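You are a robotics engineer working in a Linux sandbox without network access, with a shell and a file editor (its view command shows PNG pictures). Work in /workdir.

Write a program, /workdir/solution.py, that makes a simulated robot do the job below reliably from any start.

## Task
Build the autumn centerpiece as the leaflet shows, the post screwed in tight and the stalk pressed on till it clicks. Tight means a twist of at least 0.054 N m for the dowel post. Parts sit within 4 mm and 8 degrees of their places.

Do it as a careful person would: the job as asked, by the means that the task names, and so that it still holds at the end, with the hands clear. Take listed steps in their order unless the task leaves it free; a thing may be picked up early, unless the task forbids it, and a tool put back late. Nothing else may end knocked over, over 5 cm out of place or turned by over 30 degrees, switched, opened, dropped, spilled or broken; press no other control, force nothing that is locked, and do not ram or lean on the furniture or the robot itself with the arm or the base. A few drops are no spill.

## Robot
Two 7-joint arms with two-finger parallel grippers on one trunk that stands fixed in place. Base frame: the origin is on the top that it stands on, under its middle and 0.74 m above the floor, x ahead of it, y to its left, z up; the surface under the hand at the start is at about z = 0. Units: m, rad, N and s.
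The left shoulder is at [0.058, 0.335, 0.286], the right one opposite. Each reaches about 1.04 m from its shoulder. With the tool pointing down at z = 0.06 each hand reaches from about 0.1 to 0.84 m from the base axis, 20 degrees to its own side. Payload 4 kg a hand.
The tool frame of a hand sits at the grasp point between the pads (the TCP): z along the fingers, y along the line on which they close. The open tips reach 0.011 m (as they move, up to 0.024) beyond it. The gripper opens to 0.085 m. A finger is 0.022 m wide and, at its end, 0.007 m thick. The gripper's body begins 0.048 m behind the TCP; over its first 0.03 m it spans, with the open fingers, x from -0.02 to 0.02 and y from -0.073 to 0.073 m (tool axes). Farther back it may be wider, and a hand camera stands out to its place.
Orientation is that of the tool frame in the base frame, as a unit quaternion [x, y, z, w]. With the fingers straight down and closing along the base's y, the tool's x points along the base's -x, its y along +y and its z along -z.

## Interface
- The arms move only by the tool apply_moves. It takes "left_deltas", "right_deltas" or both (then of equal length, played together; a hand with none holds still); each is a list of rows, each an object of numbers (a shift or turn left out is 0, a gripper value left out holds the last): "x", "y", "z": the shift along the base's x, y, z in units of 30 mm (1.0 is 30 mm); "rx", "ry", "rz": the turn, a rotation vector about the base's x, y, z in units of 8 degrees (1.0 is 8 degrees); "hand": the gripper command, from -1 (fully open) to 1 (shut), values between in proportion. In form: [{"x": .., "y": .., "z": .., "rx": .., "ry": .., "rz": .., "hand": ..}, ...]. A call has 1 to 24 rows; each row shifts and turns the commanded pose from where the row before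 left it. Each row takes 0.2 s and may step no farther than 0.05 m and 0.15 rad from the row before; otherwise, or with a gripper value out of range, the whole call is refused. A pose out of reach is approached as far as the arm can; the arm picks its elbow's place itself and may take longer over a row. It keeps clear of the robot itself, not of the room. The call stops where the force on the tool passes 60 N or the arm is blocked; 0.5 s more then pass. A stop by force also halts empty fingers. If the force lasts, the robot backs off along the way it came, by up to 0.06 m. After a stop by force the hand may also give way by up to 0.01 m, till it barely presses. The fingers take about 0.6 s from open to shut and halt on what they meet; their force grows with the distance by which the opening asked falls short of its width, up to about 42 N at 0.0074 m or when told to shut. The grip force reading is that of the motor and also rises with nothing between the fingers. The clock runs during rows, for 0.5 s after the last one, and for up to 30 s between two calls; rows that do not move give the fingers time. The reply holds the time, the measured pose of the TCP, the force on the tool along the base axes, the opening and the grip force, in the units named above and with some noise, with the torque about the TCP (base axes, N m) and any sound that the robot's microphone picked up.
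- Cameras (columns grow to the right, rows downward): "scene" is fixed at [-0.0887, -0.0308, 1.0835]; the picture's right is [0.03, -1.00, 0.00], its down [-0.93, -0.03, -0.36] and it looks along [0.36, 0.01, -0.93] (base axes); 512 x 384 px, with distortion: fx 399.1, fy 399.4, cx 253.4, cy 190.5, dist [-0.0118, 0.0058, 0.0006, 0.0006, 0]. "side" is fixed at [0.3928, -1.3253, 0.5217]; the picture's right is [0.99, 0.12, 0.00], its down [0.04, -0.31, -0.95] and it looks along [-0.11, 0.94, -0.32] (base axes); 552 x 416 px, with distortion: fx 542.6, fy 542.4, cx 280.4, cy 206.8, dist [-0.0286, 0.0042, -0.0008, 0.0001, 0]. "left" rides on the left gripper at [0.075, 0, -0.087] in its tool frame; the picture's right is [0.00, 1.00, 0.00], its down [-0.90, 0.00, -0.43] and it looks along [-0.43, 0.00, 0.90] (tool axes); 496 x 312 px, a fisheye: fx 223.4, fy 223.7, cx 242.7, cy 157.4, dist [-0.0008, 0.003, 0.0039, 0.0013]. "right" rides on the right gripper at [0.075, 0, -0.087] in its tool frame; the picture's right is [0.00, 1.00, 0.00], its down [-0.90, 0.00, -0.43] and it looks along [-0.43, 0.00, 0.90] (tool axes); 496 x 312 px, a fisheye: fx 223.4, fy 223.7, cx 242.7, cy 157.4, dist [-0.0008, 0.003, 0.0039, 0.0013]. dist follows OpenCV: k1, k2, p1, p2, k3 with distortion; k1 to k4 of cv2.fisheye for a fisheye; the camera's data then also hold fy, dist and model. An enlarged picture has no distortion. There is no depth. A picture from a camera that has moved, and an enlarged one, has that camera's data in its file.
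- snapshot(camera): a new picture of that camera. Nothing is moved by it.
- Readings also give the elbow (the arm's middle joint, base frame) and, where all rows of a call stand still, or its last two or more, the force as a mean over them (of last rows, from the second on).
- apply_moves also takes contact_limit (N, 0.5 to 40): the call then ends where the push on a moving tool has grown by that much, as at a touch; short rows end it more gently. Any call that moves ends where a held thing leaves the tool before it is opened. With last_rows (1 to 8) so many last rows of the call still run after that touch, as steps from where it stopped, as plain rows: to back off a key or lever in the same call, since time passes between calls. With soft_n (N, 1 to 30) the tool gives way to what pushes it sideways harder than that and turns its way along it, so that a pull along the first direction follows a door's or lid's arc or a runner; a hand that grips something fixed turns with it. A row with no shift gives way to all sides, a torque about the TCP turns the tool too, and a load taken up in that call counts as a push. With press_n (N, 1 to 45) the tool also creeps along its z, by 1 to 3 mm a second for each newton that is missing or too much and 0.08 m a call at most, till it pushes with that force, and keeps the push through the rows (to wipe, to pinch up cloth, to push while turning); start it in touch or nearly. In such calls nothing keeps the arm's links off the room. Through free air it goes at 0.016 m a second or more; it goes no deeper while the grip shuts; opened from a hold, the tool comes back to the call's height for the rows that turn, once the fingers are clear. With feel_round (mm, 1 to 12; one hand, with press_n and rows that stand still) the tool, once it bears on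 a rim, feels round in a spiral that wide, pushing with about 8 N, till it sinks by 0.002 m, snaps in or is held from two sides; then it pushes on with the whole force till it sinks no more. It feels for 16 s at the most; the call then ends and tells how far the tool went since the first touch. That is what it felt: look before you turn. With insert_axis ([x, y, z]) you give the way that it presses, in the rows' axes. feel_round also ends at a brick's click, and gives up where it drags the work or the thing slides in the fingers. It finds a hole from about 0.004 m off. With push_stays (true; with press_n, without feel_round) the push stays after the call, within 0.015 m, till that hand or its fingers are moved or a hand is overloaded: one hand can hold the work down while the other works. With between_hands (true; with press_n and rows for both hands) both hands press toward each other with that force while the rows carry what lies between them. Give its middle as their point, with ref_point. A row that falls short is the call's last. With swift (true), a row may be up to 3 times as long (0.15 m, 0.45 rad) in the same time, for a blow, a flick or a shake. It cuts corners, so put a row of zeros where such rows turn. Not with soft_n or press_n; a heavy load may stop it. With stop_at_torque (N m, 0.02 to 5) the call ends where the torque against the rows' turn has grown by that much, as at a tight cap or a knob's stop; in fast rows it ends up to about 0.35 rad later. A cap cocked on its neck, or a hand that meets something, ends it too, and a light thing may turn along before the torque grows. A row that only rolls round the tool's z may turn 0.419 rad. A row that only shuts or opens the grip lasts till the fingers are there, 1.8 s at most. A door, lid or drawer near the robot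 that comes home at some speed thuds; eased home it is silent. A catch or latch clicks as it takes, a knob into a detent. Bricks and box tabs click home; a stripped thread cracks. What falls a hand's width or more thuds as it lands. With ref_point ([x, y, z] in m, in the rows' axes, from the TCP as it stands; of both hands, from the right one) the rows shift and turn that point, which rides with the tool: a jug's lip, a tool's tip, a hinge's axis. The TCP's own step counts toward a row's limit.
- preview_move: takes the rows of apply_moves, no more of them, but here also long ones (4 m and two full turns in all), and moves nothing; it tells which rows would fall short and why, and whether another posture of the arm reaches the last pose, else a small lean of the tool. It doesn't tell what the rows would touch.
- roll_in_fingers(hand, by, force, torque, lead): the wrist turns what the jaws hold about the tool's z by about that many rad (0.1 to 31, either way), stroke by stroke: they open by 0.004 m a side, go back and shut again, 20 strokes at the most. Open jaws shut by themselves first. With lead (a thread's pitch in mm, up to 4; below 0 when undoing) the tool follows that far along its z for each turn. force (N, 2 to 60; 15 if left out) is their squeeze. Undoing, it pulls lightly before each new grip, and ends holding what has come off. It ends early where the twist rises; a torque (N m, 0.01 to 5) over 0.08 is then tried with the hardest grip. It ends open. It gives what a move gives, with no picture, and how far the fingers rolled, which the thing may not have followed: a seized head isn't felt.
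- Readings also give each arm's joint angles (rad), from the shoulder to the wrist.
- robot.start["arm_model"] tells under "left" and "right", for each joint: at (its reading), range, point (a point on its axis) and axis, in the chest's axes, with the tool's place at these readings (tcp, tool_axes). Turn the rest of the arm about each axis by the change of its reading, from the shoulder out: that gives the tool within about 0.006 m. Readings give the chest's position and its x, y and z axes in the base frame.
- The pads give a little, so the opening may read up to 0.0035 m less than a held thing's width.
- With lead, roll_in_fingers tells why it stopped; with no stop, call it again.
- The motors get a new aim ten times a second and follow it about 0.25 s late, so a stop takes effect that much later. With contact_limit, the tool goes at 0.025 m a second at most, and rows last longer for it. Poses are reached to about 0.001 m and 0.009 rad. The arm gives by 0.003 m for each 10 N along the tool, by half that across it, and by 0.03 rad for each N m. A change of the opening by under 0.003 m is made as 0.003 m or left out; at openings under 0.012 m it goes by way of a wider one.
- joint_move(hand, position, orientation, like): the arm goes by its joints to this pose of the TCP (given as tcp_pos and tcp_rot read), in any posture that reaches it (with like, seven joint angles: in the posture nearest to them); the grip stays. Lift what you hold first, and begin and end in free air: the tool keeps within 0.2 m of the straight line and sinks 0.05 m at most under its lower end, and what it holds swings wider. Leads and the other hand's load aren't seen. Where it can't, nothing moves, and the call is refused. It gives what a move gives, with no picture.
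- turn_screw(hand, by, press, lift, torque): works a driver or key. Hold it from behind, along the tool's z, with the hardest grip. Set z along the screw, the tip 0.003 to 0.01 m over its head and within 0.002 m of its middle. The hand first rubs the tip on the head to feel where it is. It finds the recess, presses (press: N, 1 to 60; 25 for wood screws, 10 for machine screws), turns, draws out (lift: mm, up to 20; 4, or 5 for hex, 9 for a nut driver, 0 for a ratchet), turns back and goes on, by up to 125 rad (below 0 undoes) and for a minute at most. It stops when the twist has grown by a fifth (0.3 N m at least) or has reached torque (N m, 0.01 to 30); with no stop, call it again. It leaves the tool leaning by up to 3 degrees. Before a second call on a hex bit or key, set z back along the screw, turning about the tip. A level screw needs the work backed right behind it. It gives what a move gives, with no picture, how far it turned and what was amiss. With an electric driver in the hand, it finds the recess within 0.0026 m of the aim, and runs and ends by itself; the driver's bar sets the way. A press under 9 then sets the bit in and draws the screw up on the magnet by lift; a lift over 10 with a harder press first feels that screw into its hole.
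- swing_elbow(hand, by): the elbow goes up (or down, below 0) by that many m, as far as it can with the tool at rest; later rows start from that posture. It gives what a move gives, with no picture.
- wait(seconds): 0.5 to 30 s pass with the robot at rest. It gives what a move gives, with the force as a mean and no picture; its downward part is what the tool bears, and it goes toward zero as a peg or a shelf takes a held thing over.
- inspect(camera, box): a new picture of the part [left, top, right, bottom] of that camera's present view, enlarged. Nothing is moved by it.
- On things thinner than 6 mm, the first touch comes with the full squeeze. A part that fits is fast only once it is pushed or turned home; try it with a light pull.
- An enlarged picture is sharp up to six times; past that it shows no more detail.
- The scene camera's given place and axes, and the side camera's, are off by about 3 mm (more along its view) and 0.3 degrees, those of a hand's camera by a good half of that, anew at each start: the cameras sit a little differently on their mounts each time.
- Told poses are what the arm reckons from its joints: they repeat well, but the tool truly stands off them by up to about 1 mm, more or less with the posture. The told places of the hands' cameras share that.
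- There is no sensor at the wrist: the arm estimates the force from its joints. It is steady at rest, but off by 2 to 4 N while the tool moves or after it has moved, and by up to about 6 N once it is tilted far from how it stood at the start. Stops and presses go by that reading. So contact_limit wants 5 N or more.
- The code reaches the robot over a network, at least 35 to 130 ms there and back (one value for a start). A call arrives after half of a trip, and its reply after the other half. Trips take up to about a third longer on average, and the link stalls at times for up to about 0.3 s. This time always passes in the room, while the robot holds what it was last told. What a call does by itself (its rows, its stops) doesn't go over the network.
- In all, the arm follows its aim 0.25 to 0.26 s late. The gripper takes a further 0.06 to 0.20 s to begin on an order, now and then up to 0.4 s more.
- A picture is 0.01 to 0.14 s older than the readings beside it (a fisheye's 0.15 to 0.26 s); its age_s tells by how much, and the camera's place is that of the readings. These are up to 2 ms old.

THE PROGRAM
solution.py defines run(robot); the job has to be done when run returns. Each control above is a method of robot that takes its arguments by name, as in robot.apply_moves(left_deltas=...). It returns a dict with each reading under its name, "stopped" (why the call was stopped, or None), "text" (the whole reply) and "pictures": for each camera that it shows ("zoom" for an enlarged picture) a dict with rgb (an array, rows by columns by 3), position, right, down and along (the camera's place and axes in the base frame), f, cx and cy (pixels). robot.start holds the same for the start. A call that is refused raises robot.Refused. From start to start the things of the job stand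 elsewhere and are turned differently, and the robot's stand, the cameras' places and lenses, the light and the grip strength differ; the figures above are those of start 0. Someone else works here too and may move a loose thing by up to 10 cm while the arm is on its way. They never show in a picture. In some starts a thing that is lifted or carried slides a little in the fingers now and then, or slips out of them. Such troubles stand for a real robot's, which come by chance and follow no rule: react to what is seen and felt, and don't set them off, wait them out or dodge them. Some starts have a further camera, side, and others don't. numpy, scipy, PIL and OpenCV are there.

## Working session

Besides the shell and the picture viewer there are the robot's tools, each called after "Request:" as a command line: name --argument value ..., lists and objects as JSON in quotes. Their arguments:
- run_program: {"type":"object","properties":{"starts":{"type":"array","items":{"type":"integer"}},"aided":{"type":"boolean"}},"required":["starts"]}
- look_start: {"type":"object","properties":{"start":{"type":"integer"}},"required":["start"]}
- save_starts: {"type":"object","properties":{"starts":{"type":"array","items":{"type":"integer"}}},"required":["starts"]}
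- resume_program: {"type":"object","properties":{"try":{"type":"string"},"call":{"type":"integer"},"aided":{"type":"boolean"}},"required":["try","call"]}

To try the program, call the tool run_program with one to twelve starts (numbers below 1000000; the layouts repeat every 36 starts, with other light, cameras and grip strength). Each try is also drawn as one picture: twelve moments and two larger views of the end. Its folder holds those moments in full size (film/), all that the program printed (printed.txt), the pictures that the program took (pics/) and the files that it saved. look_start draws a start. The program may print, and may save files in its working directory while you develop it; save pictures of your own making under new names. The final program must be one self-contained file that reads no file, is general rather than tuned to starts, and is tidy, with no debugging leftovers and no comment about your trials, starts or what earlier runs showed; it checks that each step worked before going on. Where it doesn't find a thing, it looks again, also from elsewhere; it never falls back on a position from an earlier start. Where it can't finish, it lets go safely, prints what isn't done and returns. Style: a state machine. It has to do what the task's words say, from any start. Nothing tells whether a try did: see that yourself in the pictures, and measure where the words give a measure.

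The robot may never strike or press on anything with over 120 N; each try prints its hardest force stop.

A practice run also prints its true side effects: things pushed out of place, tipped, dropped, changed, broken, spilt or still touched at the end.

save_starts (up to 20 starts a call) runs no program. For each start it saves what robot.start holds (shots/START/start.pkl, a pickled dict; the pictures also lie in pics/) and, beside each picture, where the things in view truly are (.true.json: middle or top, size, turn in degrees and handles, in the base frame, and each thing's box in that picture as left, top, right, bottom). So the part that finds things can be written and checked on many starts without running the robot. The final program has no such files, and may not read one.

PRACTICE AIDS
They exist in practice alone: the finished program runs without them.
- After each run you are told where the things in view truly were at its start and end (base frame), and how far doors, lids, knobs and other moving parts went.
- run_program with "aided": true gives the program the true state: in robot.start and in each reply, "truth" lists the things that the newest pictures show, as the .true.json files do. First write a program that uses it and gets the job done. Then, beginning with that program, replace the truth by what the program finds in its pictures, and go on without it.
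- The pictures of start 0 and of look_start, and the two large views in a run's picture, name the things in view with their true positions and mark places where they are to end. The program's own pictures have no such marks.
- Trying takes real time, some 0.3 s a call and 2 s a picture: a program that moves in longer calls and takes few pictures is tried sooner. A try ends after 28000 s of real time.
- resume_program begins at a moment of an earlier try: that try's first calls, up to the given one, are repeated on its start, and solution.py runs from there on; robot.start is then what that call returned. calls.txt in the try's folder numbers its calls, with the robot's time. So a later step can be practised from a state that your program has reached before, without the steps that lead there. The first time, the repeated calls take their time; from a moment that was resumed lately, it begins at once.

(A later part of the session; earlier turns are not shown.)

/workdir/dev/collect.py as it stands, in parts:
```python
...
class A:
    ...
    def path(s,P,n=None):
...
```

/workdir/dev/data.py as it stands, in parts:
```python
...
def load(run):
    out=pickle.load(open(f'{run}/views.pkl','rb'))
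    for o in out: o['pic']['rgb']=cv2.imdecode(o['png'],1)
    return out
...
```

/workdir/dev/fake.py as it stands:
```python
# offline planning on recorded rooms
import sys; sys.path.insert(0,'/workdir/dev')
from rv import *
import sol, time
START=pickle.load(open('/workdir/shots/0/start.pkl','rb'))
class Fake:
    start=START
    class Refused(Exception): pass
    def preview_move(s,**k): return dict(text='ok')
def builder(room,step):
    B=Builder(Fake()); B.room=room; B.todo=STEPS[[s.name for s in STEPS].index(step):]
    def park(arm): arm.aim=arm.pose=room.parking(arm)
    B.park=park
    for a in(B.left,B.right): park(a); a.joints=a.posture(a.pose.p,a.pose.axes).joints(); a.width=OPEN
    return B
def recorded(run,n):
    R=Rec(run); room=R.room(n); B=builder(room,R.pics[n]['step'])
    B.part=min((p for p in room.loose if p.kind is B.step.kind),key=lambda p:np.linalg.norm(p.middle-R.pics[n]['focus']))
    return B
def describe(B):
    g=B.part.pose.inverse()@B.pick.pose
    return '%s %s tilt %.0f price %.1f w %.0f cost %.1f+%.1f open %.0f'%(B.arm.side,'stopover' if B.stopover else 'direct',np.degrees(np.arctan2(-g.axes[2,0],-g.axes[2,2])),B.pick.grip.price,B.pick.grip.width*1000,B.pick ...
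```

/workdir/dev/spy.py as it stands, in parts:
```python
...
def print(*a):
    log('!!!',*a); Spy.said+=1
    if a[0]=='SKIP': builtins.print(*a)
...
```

Request:
run_program --starts '[212,213,216,218,221,223,226,228,231,233,236,238]'

```text
start 212: the program ran to its end; ended at 2300 s after 1294 calls; force stops 0; side effects: none; picture: runs/043_start212/film.png
truly, at the start (base frame, m): centerpiece plank middle [0.252, -0.135, 0.016], turned -15.0 degrees; large wooden leaf middle [0.295, 0.141, 0.021], turned -90.0 degrees; orange wooden pumpkin middle [0.177, 0.086, 0.03], turned 177.0 degrees; small wooden leaf middle [0.297, -0.371, 0.021], turned -90.0 degrees; lilac wooden pumpkin middle [0.208, -0.367, 0.027], turned 178.0 degrees; cream wooden pumpkin middle [0.269, 0.278, 0.023], turned 111.0 degrees; candle holder middle [0.004, 0.103, 0.016], turned 144.0 degrees; dinner candle middle [0.395, 0.252, 0.063], turned -90.0 degrees; pegged pine cone middle [0.341, 0.256, 0.044], turned 166.0 degrees; candle holder middle [0.471, -0.399, 0.017], turned -90.0 degrees; dinner candle middle [0.395, -0.48, 0.063], turned -90.0 degrees; pegged pine cone middle [0.36, -0.549, 0.035], turned 111.0 degrees; red silk dahlia middle [0.186, 0.404, 0.014], turned -9.0 degrees; yellow silk dahlia middle [0.202, -0.43, 0.04], turned -90.0 degrees; pink silk dahlia middle [0.069, -0.442, 0.031], turned -148.0 degrees; dowel post middle [0.395, 0.18, 0.078], turned -90.0 degrees
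truly, at the end (base frame, m): centerpiece plank middle [0.252, -0.135, 0.016], turned -14.0 degrees; large wooden leaf middle [0.257, -0.121, 0.033], turned 166.0 degrees; orange wooden pumpkin middle [0.255, -0.121, 0.057], turned 126.0 degrees; small wooden leaf middle [0.255, -0.12, 0.08], turned -13.0 degrees; lilac wooden pumpkin middle [0.256, -0.12, 0.1], turned 127.0 degrees; cream wooden pumpkin middle [0.256, -0.121, 0.132], turned 163.0 degrees; candle holder middle [0.129, -0.103, 0.037], turned 130.0 degrees; dinner candle middle [0.395, 0.252, 0.063], turned -90.0 degrees; pegged pine cone middle [0.19, -0.086, 0.048], turned 106.0 degrees; candle holder middle [0.376, -0.167, 0.037], turned -23.0 degrees; dinner candle middle [0.395, -0.48, 0.063], turned -90.0 degrees; pegged pine cone middle [0.33, -0.122, 0.048], turned -159.0 degrees; red silk dahlia middle [0.167, 0.363, 0.031], turned 3.0 degrees; yellow silk dahlia middle [0.241, -0.181, 0.046], turned -139.0 degrees; pink silk dahlia middle [0.069, -0.442, 0.031], turned -148.0 degrees; dowel post middle [0.256, -0.12, 0.09], turned -127.0 degrees
insert: the yellow dahlia does not go in
insert: the yellow dahlia does not go in
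insert: the yellow dahlia does not go in
carry: the yellow dahlia cannot be brought to its place in this grip
drag: the red dahlia lay where it could not be gripped
drag: the red dahlia lay where it could not be gripped
drag: the red dahlia lay where it could not be gripped
drag: the red dahlia lay where it could not be gripped
drag: the red dahlia lay where it could not be gripped
drag: the red dahlia lay where it could not be gripped
drag: the red dahlia lay where it could not be gripped
locate: the red dahlia is not where it was
locate: the red dahlia is not where it was
grasp: the red dahlia has moved
locate: the red dahlia is not where it was
locate: the red dahlia is not where it was
search: the red dahlia is nowhere to be seen
locate: the red dahlia is not where it was
locate: the red dahlia is not where it was
drag: the red dahlia lay where it could not be gripped
drag: the red dahlia lay where it could not be gripped
drag: the red dahlia lay where it could not be gripped
grasp: the right arm fell short by 0.080 m
drag: the red dahlia lay where it could not be gripped
grasp: the right arm fell short by 0.082 m
not done: red dahlia at dahlia left
not done: pink dahlia at dahlia right
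not done: candle at holder left
not done: candle at holder right

start 213: the program ran to its end; ended at 1168 s after 685 calls; force stops 0; side effects: none; picture: runs/043_start213/film.png
truly, at the start (base frame, m): centerpiece plank middle [0.271, 0.027, 0.016], turned -91.0 degrees; large wooden leaf middle [0.345, 0.291, 0.021], turned -90.0 degrees; orange wooden pumpkin middle [0.105, 0.217, 0.021], turned -35.0 degrees; small wooden leaf middle [0.347, -0.221, 0.021], turned -90.0 degrees; lilac wooden pumpkin middle [0.072, -0.16, 0.018], turned 161.0 degrees; cream wooden pumpkin middle [0.457, 0.198, 0.018], turned -1.0 degrees; candle holder middle [0.166, 0.318, 0.016], turned 89.0 degrees; dinner candle middle [0.445, 0.402, 0.063], turned -90.0 degrees; pegged pine cone middle [0.284, 0.338, 0.044], turned -177.0 degrees; candle holder middle [0.369, -0.362, 0.025], turned -39.0 degrees; dinner candle middle [0.445, -0.33, 0.063], turned -90.0 degrees; pegged pine cone middle [0.48, -0.229, 0.044], turned 98.0 degrees; red silk dahlia middle [0.257, 0.436, 0.04], turned -1.0 degrees; yellow silk dahlia middle [0.155, -0.32, 0.031], turned 158.0 degrees; pink silk dahlia middle [0.193, -0.459, 0.031], turned -165.0 degrees; dowel post middle [0.445, 0.33, 0.078], turned -90.0 degrees
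truly, at the end (base frame, m): centerpiece plank middle [0.271, 0.028, 0.016], turned -90.0 degrees; large wooden leaf middle [0.286, 0.027, 0.033], turned 90.0 degrees; orange wooden pumpkin middle [0.286, 0.029, 0.057], turned -52.0 degrees; small wooden leaf middle [0.286, 0.03, 0.08], turned -91.0 degrees; lilac wooden pumpkin middle [0.287, 0.028, 0.1], turned -165.0 degrees; cream wooden pumpkin middle [0.286, 0.029, 0.132], turned -85.0 degrees; candle holder middle [0.272, 0.157, 0.037], turned 149.0 degrees; dinner candle middle [0.273, 0.156, 0.089], turned -133.0 degrees; pegged pine cone middle [0.304, 0.1, 0.048], turned -139.0 degrees; candle holder middle [0.271, -0.099, 0.037], turned 21.0 degrees; dinner candle middle [0.271, -0.099, 0.089], turned -60.0 degrees; pegged pine cone middle [0.303, -0.044, 0.048], turned 45.0 degrees; red silk dahlia middle [0.232, 0.088, 0.046], turned 14.0 degrees; yellow silk dahlia middle [0.224, 0.029, 0.046], turned -36.0 degrees; pink silk dahlia middle [0.231, -0.032, 0.046], turned 173.0 degrees; dowel post middle [0.286, 0.028, 0.09], turned -146.0 degrees

start 216: the program ran to its end; ended at 1226 s after 693 calls; force stops 0; side effects: none; picture: runs/043_start216/film.png
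truly, at the start (base frame, m): centerpiece plank middle [0.257, -0.006, 0.016], turned 28.0 degrees; large wooden leaf middle [0.345, 0.241, 0.021], turned -90.0 degrees; orange wooden pumpkin middle [0.107, 0.228, 0.021], turned 102.0 degrees; small wooden leaf middle [0.347, -0.271, 0.021], turned -90.0 degrees; lilac wooden pumpkin middle [0.107, -0.205, 0.018], turned -77.0 degrees; cream wooden pumpkin middle [0.505, 0.321, 0.017], turned -126.0 degrees; candle holder middle [0.252, 0.28, 0.025], turned -90.0 degrees; dinner candle middle [0.445, 0.352, 0.063], turned -90.0 degrees; pegged pine cone middle [0.39, 0.341, 0.044], turned 11.0 degrees; candle holder middle [0.33, -0.48, 0.017], turned -176.0 degrees; dinner candle middle [0.445, -0.38, 0.063], turned -90.0 degrees; pegged pine cone middle [0.472, -0.302, 0.044], turned 93.0 degrees; red silk dahlia middle [0.255, 0.352, 0.04], turned -90.0 degrees; yellow silk dahlia middle [0.237, -0.344, 0.04], turned 77.0 degrees; pink silk dahlia middle [0.098, -0.474, 0.031], turned 90.0 degrees; dowel post middle [0.445, 0.28, 0.078], turned -90.0 degrees
truly, at the end (base frame, m): centerpiece plank middle [0.257, -0.005, 0.016], turned 27.0 degrees; large wooden leaf middle [0.251, 0.009, 0.033], turned -152.0 degrees; orange wooden pumpkin middle [0.25, 0.008, 0.057], turned -171.0 degrees; small wooden leaf middle [0.249, 0.009, 0.08], turned 27.0 degrees; lilac wooden pumpkin middle [0.25, 0.009, 0.1], turned -123.0 degrees; cream wooden pumpkin middle [0.25, 0.009, 0.132], turned 165.0 degrees; candle holder middle [0.371, 0.054, 0.037], turned -56.0 degrees; dinner candle middle [0.372, 0.053, 0.089], turned -115.0 degrees; pegged pine cone middle [0.307, 0.057, 0.048], turned 53.0 degrees; candle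 holder middle [0.143, -0.062, 0.037], turned 136.0 degrees; dinner candle middle [0.143, -0.062, 0.089], turned -37.0 degrees; pegged pine cone middle [0.178, -0.009, 0.048], turned 173.0 degrees; red silk dahlia middle [0.222, -0.067, 0.046], turned 107.0 degrees; yellow silk dahlia middle [0.278, -0.046, 0.046], turned 21.0 degrees; pink silk dahlia middle [0.329, -0.013, 0.046], turned 177.0 degrees; dowel post middle [0.25, 0.009, 0.09], turned -128.0 degrees

start 218: the program ran to its end; ended at 1225 s after 697 calls; force stops 0; side effects: none; picture: runs/043_start218/film.png
truly, at the start (base frame, m): centerpiece plank middle [0.282, 0.016, 0.016], turned -98.0 degrees; large wooden leaf middle [0.345, 0.291, 0.021], turned -90.0 degrees; orange wooden pumpkin middle [0.243, 0.243, 0.03], turned 86.0 degrees; small wooden leaf middle [0.347, -0.221, 0.021], turned -90.0 degrees; lilac wooden pumpkin middle [0.093, -0.167, 0.018], turned -104.0 degrees; cream wooden pumpkin middle [0.392, 0.38, 0.023], turned -17.0 degrees; candle holder middle [0.252, 0.33, 0.025], turned -90.0 degrees; dinner candle middle [0.445, 0.402, 0.063], turned -90.0 degrees; pegged pine cone middle [0.318, 0.408, 0.044], turned -19.0 degrees; candle holder middle [0.518, -0.37, 0.017], turned 91.0 degrees; dinner candle middle [0.445, -0.33, 0.063], turned -90.0 degrees; pegged pine cone middle [0.412, -0.264, 0.044], turned -155.0 degrees; red silk dahlia middle [0.141, 0.207, 0.031], turned 148.0 degrees; yellow silk dahlia middle [0.146, -0.387, 0.031], turned 158.0 degrees; pink silk dahlia middle [0.178, -0.281, 0.031], turned -82.0 degrees; dowel post middle [0.445, 0.33, 0.078], turned -90.0 degrees
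truly, at the end (base frame, m): centerpiece plank middle [0.282, 0.017, 0.016], turned -98.0 degrees; large wooden leaf middle [0.297, 0.014, 0.033], turned 82.0 degrees; orange wooden pumpkin middle [0.297, 0.015, 0.057], turned 63.0 degrees; small wooden leaf middle [0.297, 0.017, 0.08], turned -100.0 degrees; lilac wooden pumpkin middle [0.297, 0.016, 0.1], turned -83.0 degrees; cream wooden pumpkin middle [0.297, 0.015, 0.132], turned -76.0 degrees; candle holder middle [0.3, 0.144, 0.037], turned -135.0 degrees; dinner candle middle [0.3, 0.144, 0.089], turned -150.0 degrees; pegged pine cone middle [0.324, 0.085, 0.048], turned 71.0 degrees; candle holder middle [0.265, -0.109, 0.037], turned 110.0 degrees; dinner candle middle [0.266, -0.109, 0.089], turned -45.0 degrees; pegged pine cone middle [0.304, -0.058, 0.048], turned 77.0 degrees; red silk dahlia middle [0.25, 0.082, 0.046], turned -100.0 degrees; yellow silk dahlia middle [0.236, 0.024, 0.046], turned -14.0 degrees; pink silk dahlia middle [0.235, -0.037, 0.046], turned -164.0 degrees; dowel post middle [0.297, 0.015, 0.09], turned -139.0 degrees

start 221: the program ran to its end; ended at 1315 s after 713 calls; force stops 0; side effects: none; picture: runs/043_start221/film.png
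truly, at the start (base frame, m): centerpiece plank middle [0.275, -0.075, 0.016], turned -90.0 degrees; large wooden leaf middle [0.345, 0.191, 0.021], turned -90.0 degrees; orange wooden pumpkin middle [0.119, 0.135, 0.021], turned 85.0 degrees; small wooden leaf middle [0.347, -0.321, 0.021], turned -90.0 degrees; lilac wooden pumpkin middle [0.149, -0.262, 0.018], turned 141.0 degrees; cream wooden pumpkin middle [0.431, 0.183, 0.023], turned 85.0 degrees; candle holder middle [0.247, 0.108, 0.02], turned 174.0 degrees; dinner candle middle [0.445, 0.302, 0.063], turned -90.0 degrees; pegged pine cone middle [0.347, 0.302, 0.044], turned -90.0 degrees; candle holder middle [0.521, -0.401, 0.017], turned -88.0 degrees; dinner candle middle [0.445, -0.43, 0.063], turned -90.0 degrees; pegged pine cone middle [0.26, -0.279, 0.044], turned -19.0 degrees; red silk dahlia middle [0.255, 0.302, 0.04], turned -90.0 degrees; yellow silk dahlia middle [0.18, -0.37, 0.031], turned -112.0 degrees; pink silk dahlia middle [0.134, -0.465, 0.031], turned -16.0 degrees; dowel post middle [0.445, 0.23, 0.078], turned -90.0 degrees
truly, at the end (base frame, m): centerpiece plank middle [0.275, -0.075, 0.016], turned -90.0 degrees; large wooden leaf middle [0.29, -0.074, 0.033], turned -90.0 degrees; orange wooden pumpkin middle [0.29, -0.075, 0.057], turned -125.0 degrees; small wooden leaf middle [0.29, -0.075, 0.08], turned -91.0 degrees; lilac wooden pumpkin middle [0.29, -0.075, 0.1], turned -162.0 degrees; cream wooden pumpkin middle [0.29, -0.075, 0.132], turned 52.0 degrees; candle holder middle [0.275, 0.053, 0.037], turned 148.0 degrees; dinner candle middle [0.276, 0.053, 0.089], turned -150.0 degrees; pegged pine cone middle [0.307, -0.003, 0.048], turned 8.0 degrees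; candle holder middle [0.275, -0.203, 0.037], turned -37.0 degrees; dinner candle middle [0.276, -0.203, 0.089], turned -7.0 degrees; pegged pine cone middle [0.308, -0.147, 0.048], turned -138.0 degrees; red silk dahlia middle [0.235, -0.015, 0.046], turned -11.0 degrees; yellow silk dahlia middle [0.228, -0.075, 0.046], turned 68.0 degrees; pink silk dahlia middle [0.235, -0.135, 0.046], turned -16.0 degrees; dowel post middle [0.29, -0.075, 0.09], turned -111.0 degrees
locate: the orange pumpkin is not where it was

start 223: the program ran to its end; ended at 1697 s after 971 calls; force stops 0; side effects: none; picture: runs/043_start223/film.png
truly, at the start (base frame, m): centerpiece plank middle [0.295, 0.125, 0.016], turned -154.0 degrees; large wooden leaf middle [0.345, 0.391, 0.021], turned -90.0 degrees; orange wooden pumpkin middle [0.258, 0.36, 0.03], turned -90.0 degrees; small wooden leaf middle [0.347, -0.121, 0.021], turned -90.0 degrees; lilac wooden pumpkin middle [0.105, -0.093, 0.018], turned -44.0 degrees; cream wooden pumpkin middle [0.45, 0.306, 0.017], turned 27.0 degrees; candle holder middle [0.171, 0.371, 0.016], turned -170.0 degrees; dinner candle middle [0.445, 0.502, 0.063], turned -90.0 degrees; pegged pine cone middle [0.347, 0.502, 0.044], turned -90.0 degrees; candle holder middle [0.377, -0.28, 0.025], turned -17.0 degrees; dinner candle middle [0.445, -0.23, 0.063], turned -90.0 degrees; pegged pine cone middle [0.424, -0.101, 0.044], turned -25.0 degrees; red silk dahlia middle [0.26, 0.452, 0.04], turned -21.0 degrees; yellow silk dahlia middle [0.112, -0.239, 0.031], turned 16.0 degrees; pink silk dahlia middle [0.211, -0.322, 0.031], turned 100.0 degrees; dowel post middle [0.445, 0.43, 0.078], turned -90.0 degrees
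truly, at the end (base frame, m): centerpiece plank middle [0.295, 0.124, 0.016], turned -154.0 degrees; large wooden leaf middle [0.303, 0.111, 0.033], turned -154.0 degrees; orange wooden pumpkin middle [0.302, 0.11, 0.057], turned -85.0 degrees; small wooden leaf middle [0.303, 0.111, 0.08], turned -155.0 degrees; lilac wooden pumpkin middle [0.302, 0.111, 0.1], turned -25.0 degrees; cream wooden pumpkin middle [0.303, 0.111, 0.132], turned -40.0 degrees; candle holder middle [0.411, 0.181, 0.037], turned -128.0 degrees; dinner candle middle [0.411, 0.181, 0.089], turned -146.0 degrees; pegged pine cone middle [0.374, 0.127, 0.048], turned -41.0 degrees; candle holder middle [0.18, 0.068, 0.037], turned -146.0 degrees; dinner candle middle [0.181, 0.068, 0.089], turned -48.0 degrees; pegged pine cone middle [0.245, 0.064, 0.048], turned -41.0 degrees; red silk dahlia middle [0.332, 0.187, 0.046], turned 6.0 degrees; yellow silk dahlia middle [0.275, 0.166, 0.046], turned 65.0 degrees; pink silk dahlia middle [0.224, 0.134, 0.046], turned -75.0 degrees; dowel post middle [0.302, 0.111, 0.09], turned -121.0 degrees
locate: the orange pumpkin is not where it was
locate: the orange pumpkin is not where it was
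locate: the orange pumpkin is not where it was
locate: the orange pumpkin is not where it was
locate: the orange pumpkin is not where it was
locate: the orange pumpkin is not where it was
locate: the orange pumpkin is not where it was
locate: the orange pumpkin is not where it was
locate: the orange pumpkin is not where it was
locate: the orange pumpkin is not where it was
locate: the orange pumpkin is not where it was
locate: the orange pumpkin is not where it was

start 226: the program ran to its end; ended at 1189 s after 673 calls; force stops 0; side effects: none; picture: runs/043_start226/film.png
truly, at the start (base frame, m): centerpiece plank middle [0.243, -0.075, 0.016], turned 128.0 degrees; large wooden leaf middle [0.345, 0.191, 0.021], turned -90.0 degrees; orange wooden pumpkin middle [0.226, 0.148, 0.03], turned -145.0 degrees; small wooden leaf middle [0.347, -0.321, 0.021], turned -90.0 degrees; lilac wooden pumpkin middle [0.214, -0.296, 0.027], turned 112.0 degrees; cream wooden pumpkin middle [0.466, 0.169, 0.023], turned -171.0 degrees; candle holder middle [0.115, 0.2, 0.016], turned 133.0 degrees; dinner candle middle [0.445, 0.302, 0.063], turned -90.0 degrees; pegged pine cone middle [0.347, 0.302, 0.044], turned -90.0 degrees; candle holder middle [0.287, -0.334, 0.025], turned -140.0 degrees; dinner candle middle [0.445, -0.43, 0.063], turned -90.0 degrees; pegged pine cone middle [0.479, -0.498, 0.035], turned 42.0 degrees; red silk dahlia middle [0.255, 0.302, 0.04], turned -90.0 degrees; yellow silk dahlia middle [0.153, -0.528, 0.031], turned 91.0 degrees; pink silk dahlia middle [0.125, -0.4, 0.031], turned 172.0 degrees; dowel post middle [0.445, 0.23, 0.078], turned -90.0 degrees
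truly, at the end (base frame, m): centerpiece plank middle [0.243, -0.075, 0.016], turned 128.0 degrees; large wooden leaf middle [0.23, -0.083, 0.033], turned -52.0 degrees; orange wooden pumpkin middle [0.231, -0.085, 0.057], turned -152.0 degrees; small wooden leaf middle [0.23, -0.084, 0.08], turned -51.0 degrees; lilac wooden pumpkin middle [0.23, -0.085, 0.1], turned -114.0 degrees; cream wooden pumpkin middle [0.231, -0.084, 0.132], turned -162.0 degrees; candle holder middle [0.164, 0.025, 0.037], turned -126.0 degrees; dinner candle middle [0.164, 0.025, 0.089], turned -149.0 degrees; pegged pine cone middle [0.173, -0.038, 0.048], turned 121.0 degrees; candle holder middle [0.323, -0.175, 0.037], turned 175.0 degrees; dinner candle middle [0.323, -0.175, 0.089], turned -44.0 degrees; pegged pine cone middle [0.263, -0.151, 0.048], turned 65.0 degrees; red silk dahlia middle [0.311, -0.097, 0.046], turned -105.0 degrees; yellow silk dahlia middle [0.281, -0.046, 0.046], turned -172.0 degrees; pink silk dahlia middle [0.237, -0.003, 0.046], turned -44.0 degrees; dowel post middle [0.231, -0.084, 0.09], turned -141.0 degrees

start 228: the program ran to its end; ended at 1209 s after 696 calls; force stops 0; side effects: none; picture: runs/043_start228/film.png
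truly, at the start (base frame, m): centerpiece plank middle [0.25, -0.111, 0.016], turned 160.0 degrees; large wooden leaf middle [0.295, 0.141, 0.021], turned -90.0 degrees; orange wooden pumpkin middle [0.075, 0.073, 0.021], turned 175.0 degrees; small wooden leaf middle [0.297, -0.371, 0.021], turned -90.0 degrees; lilac wooden pumpkin middle [0.165, -0.326, 0.027], turned 57.0 degrees; cream wooden pumpkin middle [0.371, 0.079, 0.023], turned -14.0 degrees; candle holder middle [0.201, 0.145, 0.025], turned 145.0 degrees; dinner candle middle [0.395, 0.252, 0.063], turned -90.0 degrees; pegged pine cone middle [0.34, 0.278, 0.044], turned -143.0 degrees; candle holder middle [0.277, -0.513, 0.025], turned -176.0 degrees; dinner candle middle [0.395, -0.48, 0.063], turned -90.0 degrees; pegged pine cone middle [0.603, -0.408, 0.021], turned 85.0 degrees; red silk dahlia middle [0.096, 0.158, 0.031], turned 55.0 degrees; yellow silk dahlia middle [0.069, -0.427, 0.031], turned 72.0 degrees; pink silk dahlia middle [0.162, -0.506, 0.04], turned -21.0 degrees; dowel post middle [0.395, 0.18, 0.078], turned -90.0 degrees
truly, at the end (base frame, m): centerpiece plank middle [0.25, -0.111, 0.016], turned 160.0 degrees; large wooden leaf middle [0.246, -0.125, 0.033], turned 158.0 degrees; orange wooden pumpkin middle [0.245, -0.125, 0.057], turned -85.0 degrees; small wooden leaf middle [0.244, -0.126, 0.08], turned -20.0 degrees; lilac wooden pumpkin middle [0.245, -0.125, 0.1], turned 80.0 degrees; cream wooden pumpkin middle [0.245, -0.126, 0.132], turned -93.0 degrees; candle holder middle [0.131, -0.068, 0.037], turned 154.0 degrees; dinner candle middle [0.131, -0.068, 0.089], turned -140.0 degrees; pegged pine cone middle [0.172, -0.117, 0.048], turned 100.0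 degrees; candle holder middle [0.371, -0.155, 0.037], turned -106.0 degrees; dinner candle middle [0.372, -0.155, 0.089], turned -35.0 degrees; pegged pine cone middle [0.307, -0.167, 0.048], turned 85.0 degrees; red silk dahlia middle [0.321, -0.095, 0.046], turned 125.0 degrees; yellow silk dahlia middle [0.266, -0.067, 0.046], turned -135.0 degrees; pink silk dahlia middle [0.208, -0.053, 0.046], turned -176.0 degrees; dowel post middle [0.245, -0.126, 0.09], turned -117.0 degrees

start 231: the program ran to its end; ended at 1139 s after 671 calls; force stops 0; side effects: none; picture: runs/043_start231/film.png
truly, at the start (base frame, m): centerpiece plank middle [0.263, -0.076, 0.016], turned -94.0 degrees; large wooden leaf middle [0.345, 0.191, 0.021], turned -90.0 degrees; orange wooden pumpkin middle [0.234, 0.199, 0.03], turned 161.0 degrees; small wooden leaf middle [0.347, -0.321, 0.021], turned -90.0 degrees; lilac wooden pumpkin middle [0.142, -0.28, 0.018], turned -90.0 degrees; cream wooden pumpkin middle [0.432, 0.126, 0.023], turned -86.0 degrees; candle holder middle [0.142, 0.156, 0.016], turned -90.0 degrees; dinner candle middle [0.445, 0.302, 0.063], turned -90.0 degrees; pegged pine cone middle [0.391, 0.316, 0.044], turned 17.0 degrees; candle holder middle [0.29, -0.374, 0.025], turned 100.0 degrees; dinner candle middle [0.445, -0.43, 0.063], turned -90.0 degrees; pegged pine cone middle [0.411, -0.353, 0.044], turned -28.0 degrees; red silk dahlia middle [0.255, 0.302, 0.04], turned -90.0 degrees; yellow silk dahlia middle [0.169, -0.392, 0.031], turned 176.0 degrees; pink silk dahlia middle [0.22, -0.458, 0.04], turned -118.0 degrees; dowel post middle [0.445, 0.23, 0.078], turned -90.0 degrees
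truly, at the end (base frame, m): centerpiece plank middle [0.263, -0.076, 0.016], turned -94.0 degrees; large wooden leaf middle [0.278, -0.076, 0.033], turned -95.0 degrees; orange wooden pumpkin middle [0.278, -0.077, 0.057], turned -103.0 degrees; small wooden leaf middle [0.277, -0.076, 0.08], turned -93.0 degrees; lilac wooden pumpkin middle [0.278, -0.077, 0.1], turned -5.0 degrees; cream wooden pumpkin middle [0.278, -0.077, 0.132], turned -129.0 degrees; candle holder middle [0.273, 0.052, 0.037], turned -71.0 degrees; dinner candle middle [0.273, 0.052, 0.089], turned -124.0 degrees; pegged pine cone middle [0.301, -0.006, 0.048], turned -151.0 degrees; candle holder middle [0.254, -0.203, 0.037], turned 134.0 degrees; dinner candle middle [0.255, -0.203, 0.089], turned -12.0 degrees; pegged pine cone middle [0.29, -0.15, 0.048], turned -123.0 degrees; red silk dahlia middle [0.228, -0.013, 0.046], turned -11.0 degrees; yellow silk dahlia middle [0.217, -0.072, 0.046], turned -8.0 degrees; pink silk dahlia middle [0.219, -0.132, 0.046], turned 66.0 degrees; dowel post middle [0.278, -0.077, 0.09], turned -130.0 degrees

start 233: the program ran to its end; ended at 1344 s after 761 calls; force stops 0; side effects: none; picture: runs/043_start233/film.png
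truly, at the start (base frame, m): centerpiece plank middle [0.242, -0.048, 0.016], turned 21.0 degrees; large wooden leaf middle [0.345, 0.191, 0.021], turned -90.0 degrees; orange wooden pumpkin middle [0.135, 0.125, 0.021], turned 49.0 degrees; small wooden leaf middle [0.347, -0.321, 0.021], turned -90.0 degrees; lilac wooden pumpkin middle [0.152, -0.242, 0.018], turned -120.0 degrees; cream wooden pumpkin middle [0.44, 0.16, 0.023], turned -90.0 degrees; candle holder middle [0.252, 0.23, 0.025], turned -90.0 degrees; dinner candle middle [0.445, 0.302, 0.063], turned -90.0 degrees; pegged pine cone middle [0.366, 0.334, 0.044], turned 12.0 degrees; candle holder middle [0.368, -0.525, 0.017], turned -178.0 degrees; dinner candle middle [0.445, -0.43, 0.063], turned -90.0 degrees; pegged pine cone middle [0.499, -0.343, 0.035], turned 75.0 degrees; red silk dahlia middle [0.123, 0.223, 0.031], turned 6.0 degrees; yellow silk dahlia middle [0.05, -0.422, 0.031], turned 41.0 degrees; pink silk dahlia middle [0.242, -0.435, 0.04], turned -31.0 degrees; dowel post middle [0.445, 0.23, 0.078], turned -90.0 degrees
truly, at the end (base frame, m): centerpiece plank middle [0.241, -0.047, 0.016], turned 21.0 degrees; large wooden leaf middle [0.237, -0.034, 0.033], turned -160.0 degrees; orange wooden pumpkin middle [0.236, -0.034, 0.057], turned 93.0 degrees; small wooden leaf middle [0.235, -0.034, 0.08], turned 21.0 degrees; lilac wooden pumpkin middle [0.236, -0.034, 0.1], turned -145.0 degrees; cream wooden pumpkin middle [0.236, -0.033, 0.132], turned -90.0 degrees; candle holder middle [0.361, -0.001, 0.037], turned -69.0 degrees; dinner candle middle [0.362, -0.001, 0.089], turned -121.0 degrees; pegged pine cone middle [0.297, 0.008, 0.048], turned 153.0 degrees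; candle holder middle [0.122, -0.093, 0.037], turned 141.0 degrees; dinner candle middle [0.122, -0.093, 0.089], turned 0.0 degrees; pegged pine cone middle [0.162, -0.043, 0.048], turned -47.0 degrees; red silk dahlia middle [0.199, -0.107, 0.046], turned -101.0 degrees; yellow silk dahlia middle [0.258, -0.091, 0.046], turned 85.0 degrees; pink silk dahlia middle [0.312, -0.063, 0.046], turned 5.0 degrees; dowel post middle [0.236, -0.034, 0.09], turned -117.0 degrees
grasp: the orange pumpkin has moved
locate: the orange pumpkin is not where it was

start 236: the program ran to its end; ended at 1299 s after 706 calls; force stops 0; side effects: none; picture: runs/043_start236/film.png
truly, at the start (base frame, m): centerpiece plank middle [0.272, -0.187, 0.016], turned -88.0 degrees; large wooden leaf middle [0.345, 0.091, 0.021], turned -90.0 degrees; orange wooden pumpkin middle [0.13, 0.017, 0.021], turned 155.0 degrees; small wooden leaf middle [0.347, -0.421, 0.021], turned -90.0 degrees; lilac wooden pumpkin middle [0.077, -0.428, 0.018], turned -101.0 degrees; cream wooden pumpkin middle [0.409, 0.072, 0.023], turned -2.0 degrees; candle holder middle [0.252, 0.13, 0.025], turned -90.0 degrees; dinner candle middle [0.445, 0.202, 0.063], turned -90.0 degrees; pegged pine cone middle [0.265, 0.032, 0.044], turned -109.0 degrees; candle holder middle [0.352, -0.534, 0.025], turned 117.0 degrees; dinner candle middle [0.445, -0.53, 0.063], turned -90.0 degrees; pegged pine cone middle [0.499, -0.513, 0.035], turned 173.0 degrees; red silk dahlia middle [0.155, 0.107, 0.031], turned -97.0 degrees; yellow silk dahlia middle [0.082, -0.542, 0.031], turned 37.0 degrees; pink silk dahlia middle [0.229, -0.569, 0.04], turned 44.0 degrees; dowel post middle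 [0.445, 0.13, 0.078], turned -90.0 degrees
truly, at the end (base frame, m): centerpiece plank middle [0.272, -0.187, 0.016], turned -88.0 degrees; large wooden leaf middle [0.287, -0.186, 0.033], turned -88.0 degrees; orange wooden pumpkin middle [0.287, -0.186, 0.057], turned 164.0 degrees; small wooden leaf middle [0.287, -0.187, 0.08], turned 92.0 degrees; lilac wooden pumpkin middle [0.288, -0.186, 0.1], turned 55.0 degrees; cream wooden pumpkin middle [0.287, -0.187, 0.132], turned -113.0 degrees; candle holder middle [0.269, -0.059, 0.037], turned -43.0 degrees; dinner candle middle [0.269, -0.059, 0.089], turned -126.0 degrees; pegged pine cone middle [0.302, -0.114, 0.048], turned -63.0 degrees; candle holder middle [0.276, -0.315, 0.037], turned -166.0 degrees; dinner candle middle [0.277, -0.316, 0.089], turned -51.0 degrees; pegged pine cone middle [0.307, -0.258, 0.048], turned 115.0 degrees; red silk dahlia middle [0.231, -0.128, 0.046], turned 24.0 degrees; yellow silk dahlia middle [0.226, -0.188, 0.046], turned -75.0 degrees; pink silk dahlia middle [0.233, -0.247, 0.046], turned 106.0 degrees; dowel post middle [0.287, -0.187, 0.09], turned -134.0 degrees

start 238: the program ran to its end; ended at 1196 s after 697 calls; force stops 0; side effects: none; picture: runs/043_start238/film.png
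truly, at the start (base frame, m): centerpiece plank middle [0.319, -0.168, 0.016], turned -122.0 degrees; large wooden leaf middle [0.345, 0.091, 0.021], turned -90.0 degrees; orange wooden pumpkin middle [0.258, 0.06, 0.03], turned -90.0 degrees; small wooden leaf middle [0.347, -0.421, 0.021], turned -90.0 degrees; lilac wooden pumpkin middle [0.112, -0.46, 0.018], turned -17.0 degrees; cream wooden pumpkin middle [0.544, 0.133, 0.014], turned -96.0 degrees; candle holder middle [0.101, 0.063, 0.016], turned 166.0 degrees; dinner candle middle [0.445, 0.202, 0.063], turned -90.0 degrees; pegged pine cone middle [0.55, 0.064, 0.035], turned 123.0 degrees; candle holder middle [0.378, -0.585, 0.025], turned -36.0 degrees; dinner candle middle [0.445, -0.53, 0.063], turned -90.0 degrees; pegged pine cone middle [0.428, -0.476, 0.044], turned -74.0 degrees; red silk dahlia middle [0.255, 0.202, 0.04], turned -90.0 degrees; yellow silk dahlia middle [0.15, -0.578, 0.031], turned -149.0 degrees; pink silk dahlia middle [0.252, -0.555, 0.04], turned -90.0 degrees; dowel post middle [0.445, 0.13, 0.078], turned -90.0 degrees
truly, at the end (base frame, m): centerpiece plank middle [0.319, -0.168, 0.016], turned -122.0 degrees; large wooden leaf middle [0.332, -0.175, 0.033], turned -122.0 degrees; orange wooden pumpkin middle [0.332, -0.176, 0.057], turned -79.0 degrees; small wooden leaf middle [0.332, -0.175, 0.08], turned -122.0 degrees; lilac wooden pumpkin middle [0.332, -0.176, 0.1], turned 137.0 degrees; cream wooden pumpkin middle [0.332, -0.176, 0.132], turned -109.0 degrees; candle holder middle [0.388, -0.059, 0.037], turned -143.0 degrees; dinner candle middle [0.388, -0.059, 0.089], turned -123.0 degrees; pegged pine cone middle [0.385, -0.124, 0.048], turned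 89.0 degrees; candle holder middle [0.251, -0.276, 0.037], turned 66.0 degrees; dinner candle middle [0.251, -0.276, 0.089], turned -17.0 degrees; pegged pine cone middle [0.307, -0.246, 0.048], turned 126.0 degrees; red silk dahlia middle [0.317, -0.096, 0.046], turned 28.0 degrees; yellow silk dahlia middle [0.279, -0.143, 0.046], turned 28.0 degrees; pink silk dahlia middle [0.253, -0.197, 0.046], turned 35.0 degrees; dowel post middle [0.331, -0.176, 0.09], turned -136.0 degrees
```

```bash
cd /workdir; ls runs/043_start213 runs/043_start213/film; cat dev/pv.py; cat dev/plain.py; python3 - <<'EOF'
from PIL import Image
import glob
S=[212,213,216,218,221,223,226,228,231,233,236,238]
print([Image.open(f).size for f in sorted(glob.glob('runs/043_start213/film/*'))])
EOF
```

```text
runs/043_start213:
calls.txt
film
film.png
pics
printed.txt
solution.py

runs/043_start213/film:
00_0s.png
01_24s.png
02_91s.png
03_115s.png
04_219s.png
05_305s.png
06_380s.png
07_525s.png
08_648s.png
09_801s.png
10_1096s.png
11_1168s.png
# contact sheet of a plain run's pictures
import sys,glob,cv2,numpy as np,os
d='/workdir/runs/'+sys.argv[1]+'/pics/'; F=sorted(f for f in glob.glob(d+'*.png') if not os.path.basename(f).startswith('000'))
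ns=[]
for a in sys.argv[2].split(','): ns+=list(range(int(a.split('-')[0]),int(a.split('-')[-1])+1))
cols=int(sys.argv[3]); w=1600//cols; ims=[]
for n in ns:
    im=cv2.resize(cv2.imread(F[n]),(w,w),interpolation=cv2.INTER_AREA); cv2.putText(im,'%d %s'%(n,os.path.basename(F[n])[:4]),(3,16),0,0.55,(0,255,255),2); ims.append(im)
while len(ims)%cols: ims.append(0*ims[0])
cv2.imwrite('/workdir/m.png',np.vstack([np.hstack(ims[i:i+cols]) for i in range(0,len(ims),cols)])); print(len(F))
# pictures of a plain run as Picture objects
from fake import *
import json,glob
def plain(run,n,focus,side,cast,opening=OPEN):
    F=sorted(f for f in glob.glob('/workdir/runs/'+run+'/pics/*.png') if not os.path.basename(f).startswith('000'))
    d=json.load(open(F[n][:-4]+'.json')); d['rgb']=cv2.imread(F[n])[...,::-1].copy()
    cam=camera_pose(d); mount=Arm(Fake(),side).mount
    P=Picture(d,cam,cam@mount.inverse(),opening,np.array(focus),None,cast); P.raw=d['rgb']; P.n=n; return P
[(640, 400), (640, 400), (640, 400), (640, 400), (640, 400), (640, 400), (640, 400), (640, 400), (640, 400), (640, 400), (640, 400), (640, 400)]
```

View /workdir/runs/043_start212/film.png

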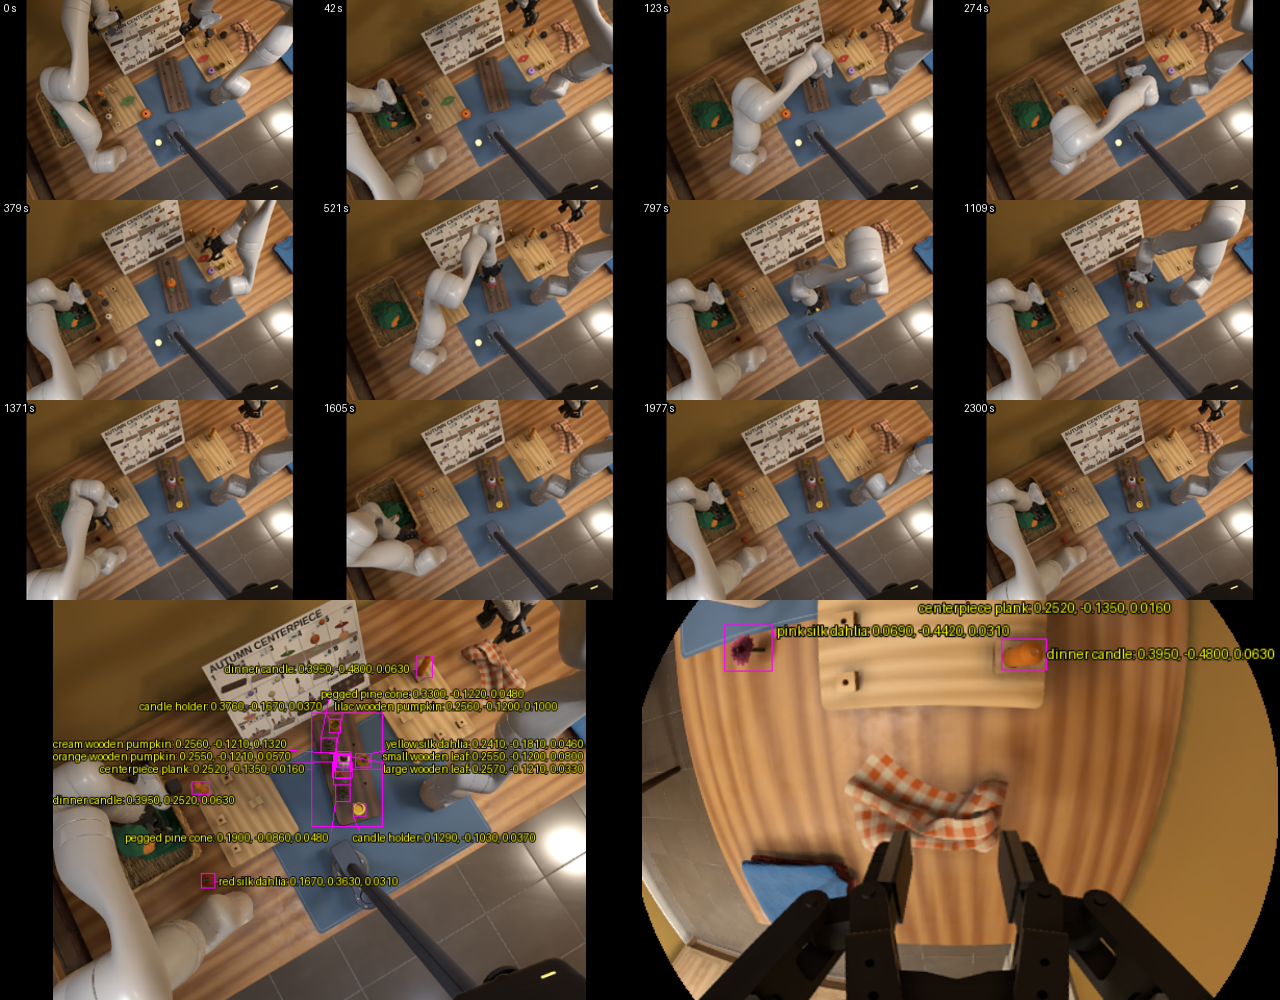

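```bash
cd /workdir; python3 - <<'EOF'
import glob,os,json,numpy as np
for run in ('043_start212','043_start223'):
    F=sorted(f for f in glob.glob('runs/%s/pics/*.png'%run) if not os.path.basename(f).startswith('000'))
    print(run,len(F),[os.path.basename(f) for f in F[:3]])
    out=[]
    for n,f in enumerate(F):
        d=json.load(open(f[:-4]+'.json')); p=np.array(d['position']); a=np.array(d['along']); q=p+a*(0.03-p[2])/a[2]
        out.append('%d:(%.2f,%.2f)'%(n,q[0],q[1]))
    print(' '.join(out[130:] if '212' in run else out[:110]))
EOF
```

```text
043_start212 309 ['002_zoom.png', '004_zoom.png', '008_zoom.png']
130:(0.03,-0.11) 131:(0.06,-0.03) 132:(0.06,-0.03) 133:(0.06,-0.07) 134:(0.06,-0.07) 135:(0.15,-0.40) 136:(0.17,-0.31) 137:(0.17,-0.31) 138:(0.20,-0.37) 139:(0.21,-0.37) 140:(0.05,-0.11) 141:(0.07,-0.02) 142:(0.07,-0.02) 143:(0.07,-0.07) 144:(0.09,-0.07) 145:(0.21,0.31) 146:(0.30,0.33) 147:(0.30,0.33) 148:(0.27,0.27) 149:(0.27,0.28) 150:(0.12,-0.16) 151:(0.12,-0.07) 152:(0.12,-0.07) 153:(0.13,-0.12) 154:(0.14,-0.12) 155:(0.41,-0.47) 156:(0.32,-0.47) 157:(0.32,-0.47) 158:(0.36,-0.42) 159:(0.36,-0.43) 160:(0.14,-0.12) 161:(0.19,-0.21) 162:(0.19,-0.21) 163:(0.13,-0.19) 164:(0.29,0.32) 165:(0.39,0.32) 166:(0.39,0.32) 167:(0.35,0.28) 168:(0.35,0.27) 169:(0.21,-0.04) 170:(0.24,-0.14) 171:(0.24,-0.14) 172:(0.20,-0.09) 173:(0.21,-0.09) 174:(0.40,-0.61) 175:(0.31,-0.61) 176:(0.31,-0.61) 177:(0.36,-0.53) 178:(0.36,-0.55) 179:(0.31,-0.17) 180:(0.31,-0.08) 181:(0.31,-0.08) 182:(0.32,-0.12) 183:(0.30,-0.12) 184:(-0.03,0.15) 185:(0.06,0.13) 186:(0.06,0.13) 187:(0.01,0.11) 188:(0.01,0.11) 189:(0.10,-0.15) 190:(0.09,-0.09) 191:(0.09,-0.09) 192:(0.12,-0.10) 193:(0.12,-0.10) 194:(0.42,-0.37) 195:(0.51,-0.35) 196:(0.51,-0.35) 197:(0.46,-0.40) 198:(0.46,-0.39) 199:(0.82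,-25.32) 200:(0.68,-18.57) 201:(0.66,-17.81) 202:(0.39,-1.31) 203:(0.40,-1.74) 204:(0.12,-0.41) 205:(0.18,-0.35) 206:(0.18,-0.35) 207:(0.20,-0.43) 208:(0.19,-0.43) 209:(0.30,-0.22) 210:(0.21,-0.20) 211:(0.21,-0.20) 212:(0.23,-0.19) 213:(0.23,-0.18) 214:(0.23,-0.18) 215:(0.23,-0.18) 216:(0.23,-0.18) 217:(0.24,-0.18) 218:(0.23,-0.18) 219:(0.23,-0.18) 220:(0.23,-0.18) 221:(0.23,-0.18) 222:(0.23,-0.18) 223:(0.24,-0.18) 224:(0.23,-0.18) 225:(0.30,-0.21) 226:(0.21,-0.21) 227:(0.21,-0.21) 228:(0.24,-0.19) 229:(0.24,-0.18) 230:(0.23,-0.18) 231:(0.23,-0.18) 232:(0.24,-0.18) 233:(0.24,-0.18) 234:(0.23,-0.18) 235:(0.24,-0.18) 236:(0.23,-0.18) 237:(0.23,-0.18) 238:(0.24,-0.19) 239:(0.24,-0.18) 240:(0.23,-0.18) 241:(0.30,-0.21) 242:(0.23,-0.23) 243:(0.23,-0.23) 244:(0.24,-0.19) 245:(0.24,-0.18) 246:(0.23,-0.18) 247:(0.23,-0.18) 248:(0.23,-0.18) 249:(0.24,-0.18) 250:(0.23,-0.18) 251:(0.24,-0.18) 252:(0.23,-0.18) 253:(0.23,-0.18) 254:(0.24,-0.18) 255:(0.24,-0.18) 256:(0.23,-0.18) 257:(0.35,0.01) 258:(0.38,0.07) 259:(0.40,-0.02) 260:(0.40,-0.02) 261:(0.36,-0.02) 262:(0.36,-0.01) 263:(0.14,-0.18) 264:(0.13,-0.07) 265:(0.13,-0.07) 266:(0.33,-0.01) 267:(0.37,0.07) 268:(0.39,-0.02) 269:(0.39,-0.02) 270:(0.32,-0.02) 271:(0.32,-0.02) 272:(0.24,-0.05) 273:(0.30,-0.14) 274:(0.30,-0.14) 275:(0.25,-0.14) 276:(0.25,-0.14) 277:(0.12,0.45) 278:(0.21,0.47) 279:(0.21,0.47) 280:(0.12,0.45) 281:(0.21,0.48) 282:(0.21,0.48) 283:(0.12,0.45) 284:(0.21,0.48) 285:(0.21,0.48) 286:(0.12,0.45) 287:(0.21,0.48) 288:(0.21,0.48) 289:(0.12,0.45) 290:(0.21,0.48) 291:(0.21,0.48) 292:(0.12,0.45) 293:(0.21,0.48) 294:(0.21,0.48) 295:(0.13,0.29) 296:(0.13,0.38) 297:(0.13,0.38) 298:(0.10,0.32) 299:(0.10,0.41) 300:(0.10,0.41) 301:(0.08,0.40) 302:(0.14,0.31) 303:(0.12,0.39) 304:(0.12,0.39) 305:(0.21,0.30) 306:(0.12,0.30) 307:(0.09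,0.39) 308:(0.09,0.39)
043_start223 250 ['002_zoom.png', '004_zoom.png', '007_zoom.png']
0:(0.48,0.49) 1:(0.48,0.49) 2:(0.47,0.04) 3:(0.47,0.04) 4:(0.31,-0.46) 5:(0.31,-0.46) 6:(0.31,0.16) 7:(0.31,0.16) 8:(0.31,0.37) 9:(0.31,0.37) 10:(0.31,-0.26) 11:(0.31,-0.26) 12:(0.31,0.65) 13:(0.31,0.65) 14:(0.46,0.54) 15:(0.54,0.50) 16:(0.54,0.50) 17:(0.43,0.40) 18:(0.43,0.40) 19:(0.28,0.05) 20:(0.24,0.13) 21:(0.24,0.13) 22:(0.27,0.09) 23:(0.28,0.39) 24:(0.41,-0.19) 25:(0.09,0.04) 26:(0.35,0.45) 27:(0.09,0.13) 28:(0.09,0.13) 29:(0.10,0.08) 30:(0.35,0.45) 31:(0.09,0.08) 32:(0.34,0.37) 33:(0.35,0.37) 34:(0.28,0.17) 35:(0.33,0.06) 36:(0.33,0.06) 37:(0.28,0.10) 38:(0.28,0.10) 39:(0.39,-0.20) 40:(0.48,-0.17) 41:(0.48,-0.17) 42:(0.40,-0.19) 43:(0.38,-0.40) 44:(0.46,-0.40) 45:(0.46,-0.40) 46:(0.36,-0.16) 47:(0.41,-0.08) 48:(0.41,-0.08) 49:(0.22,-0.38) 50:(0.29,-0.31) 51:(0.29,-0.31) 52:(0.23,-0.35) 53:(0.24,-0.46) 54:(0.31,-0.42) 55:(0.31,-0.42) 56:(0.26,-0.42) 57:(0.41,-0.25) 58:(0.38,-0.16) 59:(0.38,-0.16) 60:(0.34,-0.32) 61:(0.34,-0.23) 62:(0.34,-0.23) 63:(0.34,-0.28) 64:(0.43,-0.26) 65:(0.23,-0.28) 66:(0.34,-0.50) 67:(0.36,-0.41) 68:(0.36,-0.41) 69:(0.38,-0.47) 70:(0.38,-0.38) 71:(0.38,-0.38) 72:(0.37,-0.43) 73:(0.43,-0.48) 74:(0.24,-0.50) 75:(0.47,-0.32) 76:(0.28,-0.32) 77:(0.04,-0.50) 78:(0.23,-0.53) 79:(0.22,-0.44) 80:(0.22,-0.44) 81:(0.20,-0.46) 82:(0.23,-0.47) 83:(0.07,-0.42) 84:(0.23,-0.28) 85:(0.43,-0.47) 86:(0.17,-0.30) 87:(0.48,-0.33) 88:(0.33,-0.49) 89:(0.26,-0.43) 90:(0.26,-0.43) 91:(0.29,-0.49) 92:(0.25,-0.54) 93:(0.32,-0.34) 94:(0.43,-0.47) 95:(0.35,-0.43) 96:(0.35,-0.43) 97:(0.35,-0.42) 98:(0.44,-0.50) 99:(0.23,-0.50) 100:(0.47,-0.32) 101:(0.29,-0.33) 102:(0.04,-0.50) 103:(0.17,-0.26) 104:(0.53,-0.10) 105:(0.33,-0.10) 106:(0.16,-0.07) 107:(0.55,0.23) 108:(0.35,0.23) 109:(0.20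,0.32)
```

```bash
cd /workdir; python3 dev/pv.py 043_start212 277,278,280,281,286,287,292,293,295,296,298,299,301,302,303,304,305,306,307,308 5; cp m.png m0.png; python3 dev/pv.py 043_start223 39,40,41,42,43,44,46,47,49,50,53,54,57,58,60,61,66,67,69,70,78,79,88,89 6
```

```text
309
250
```

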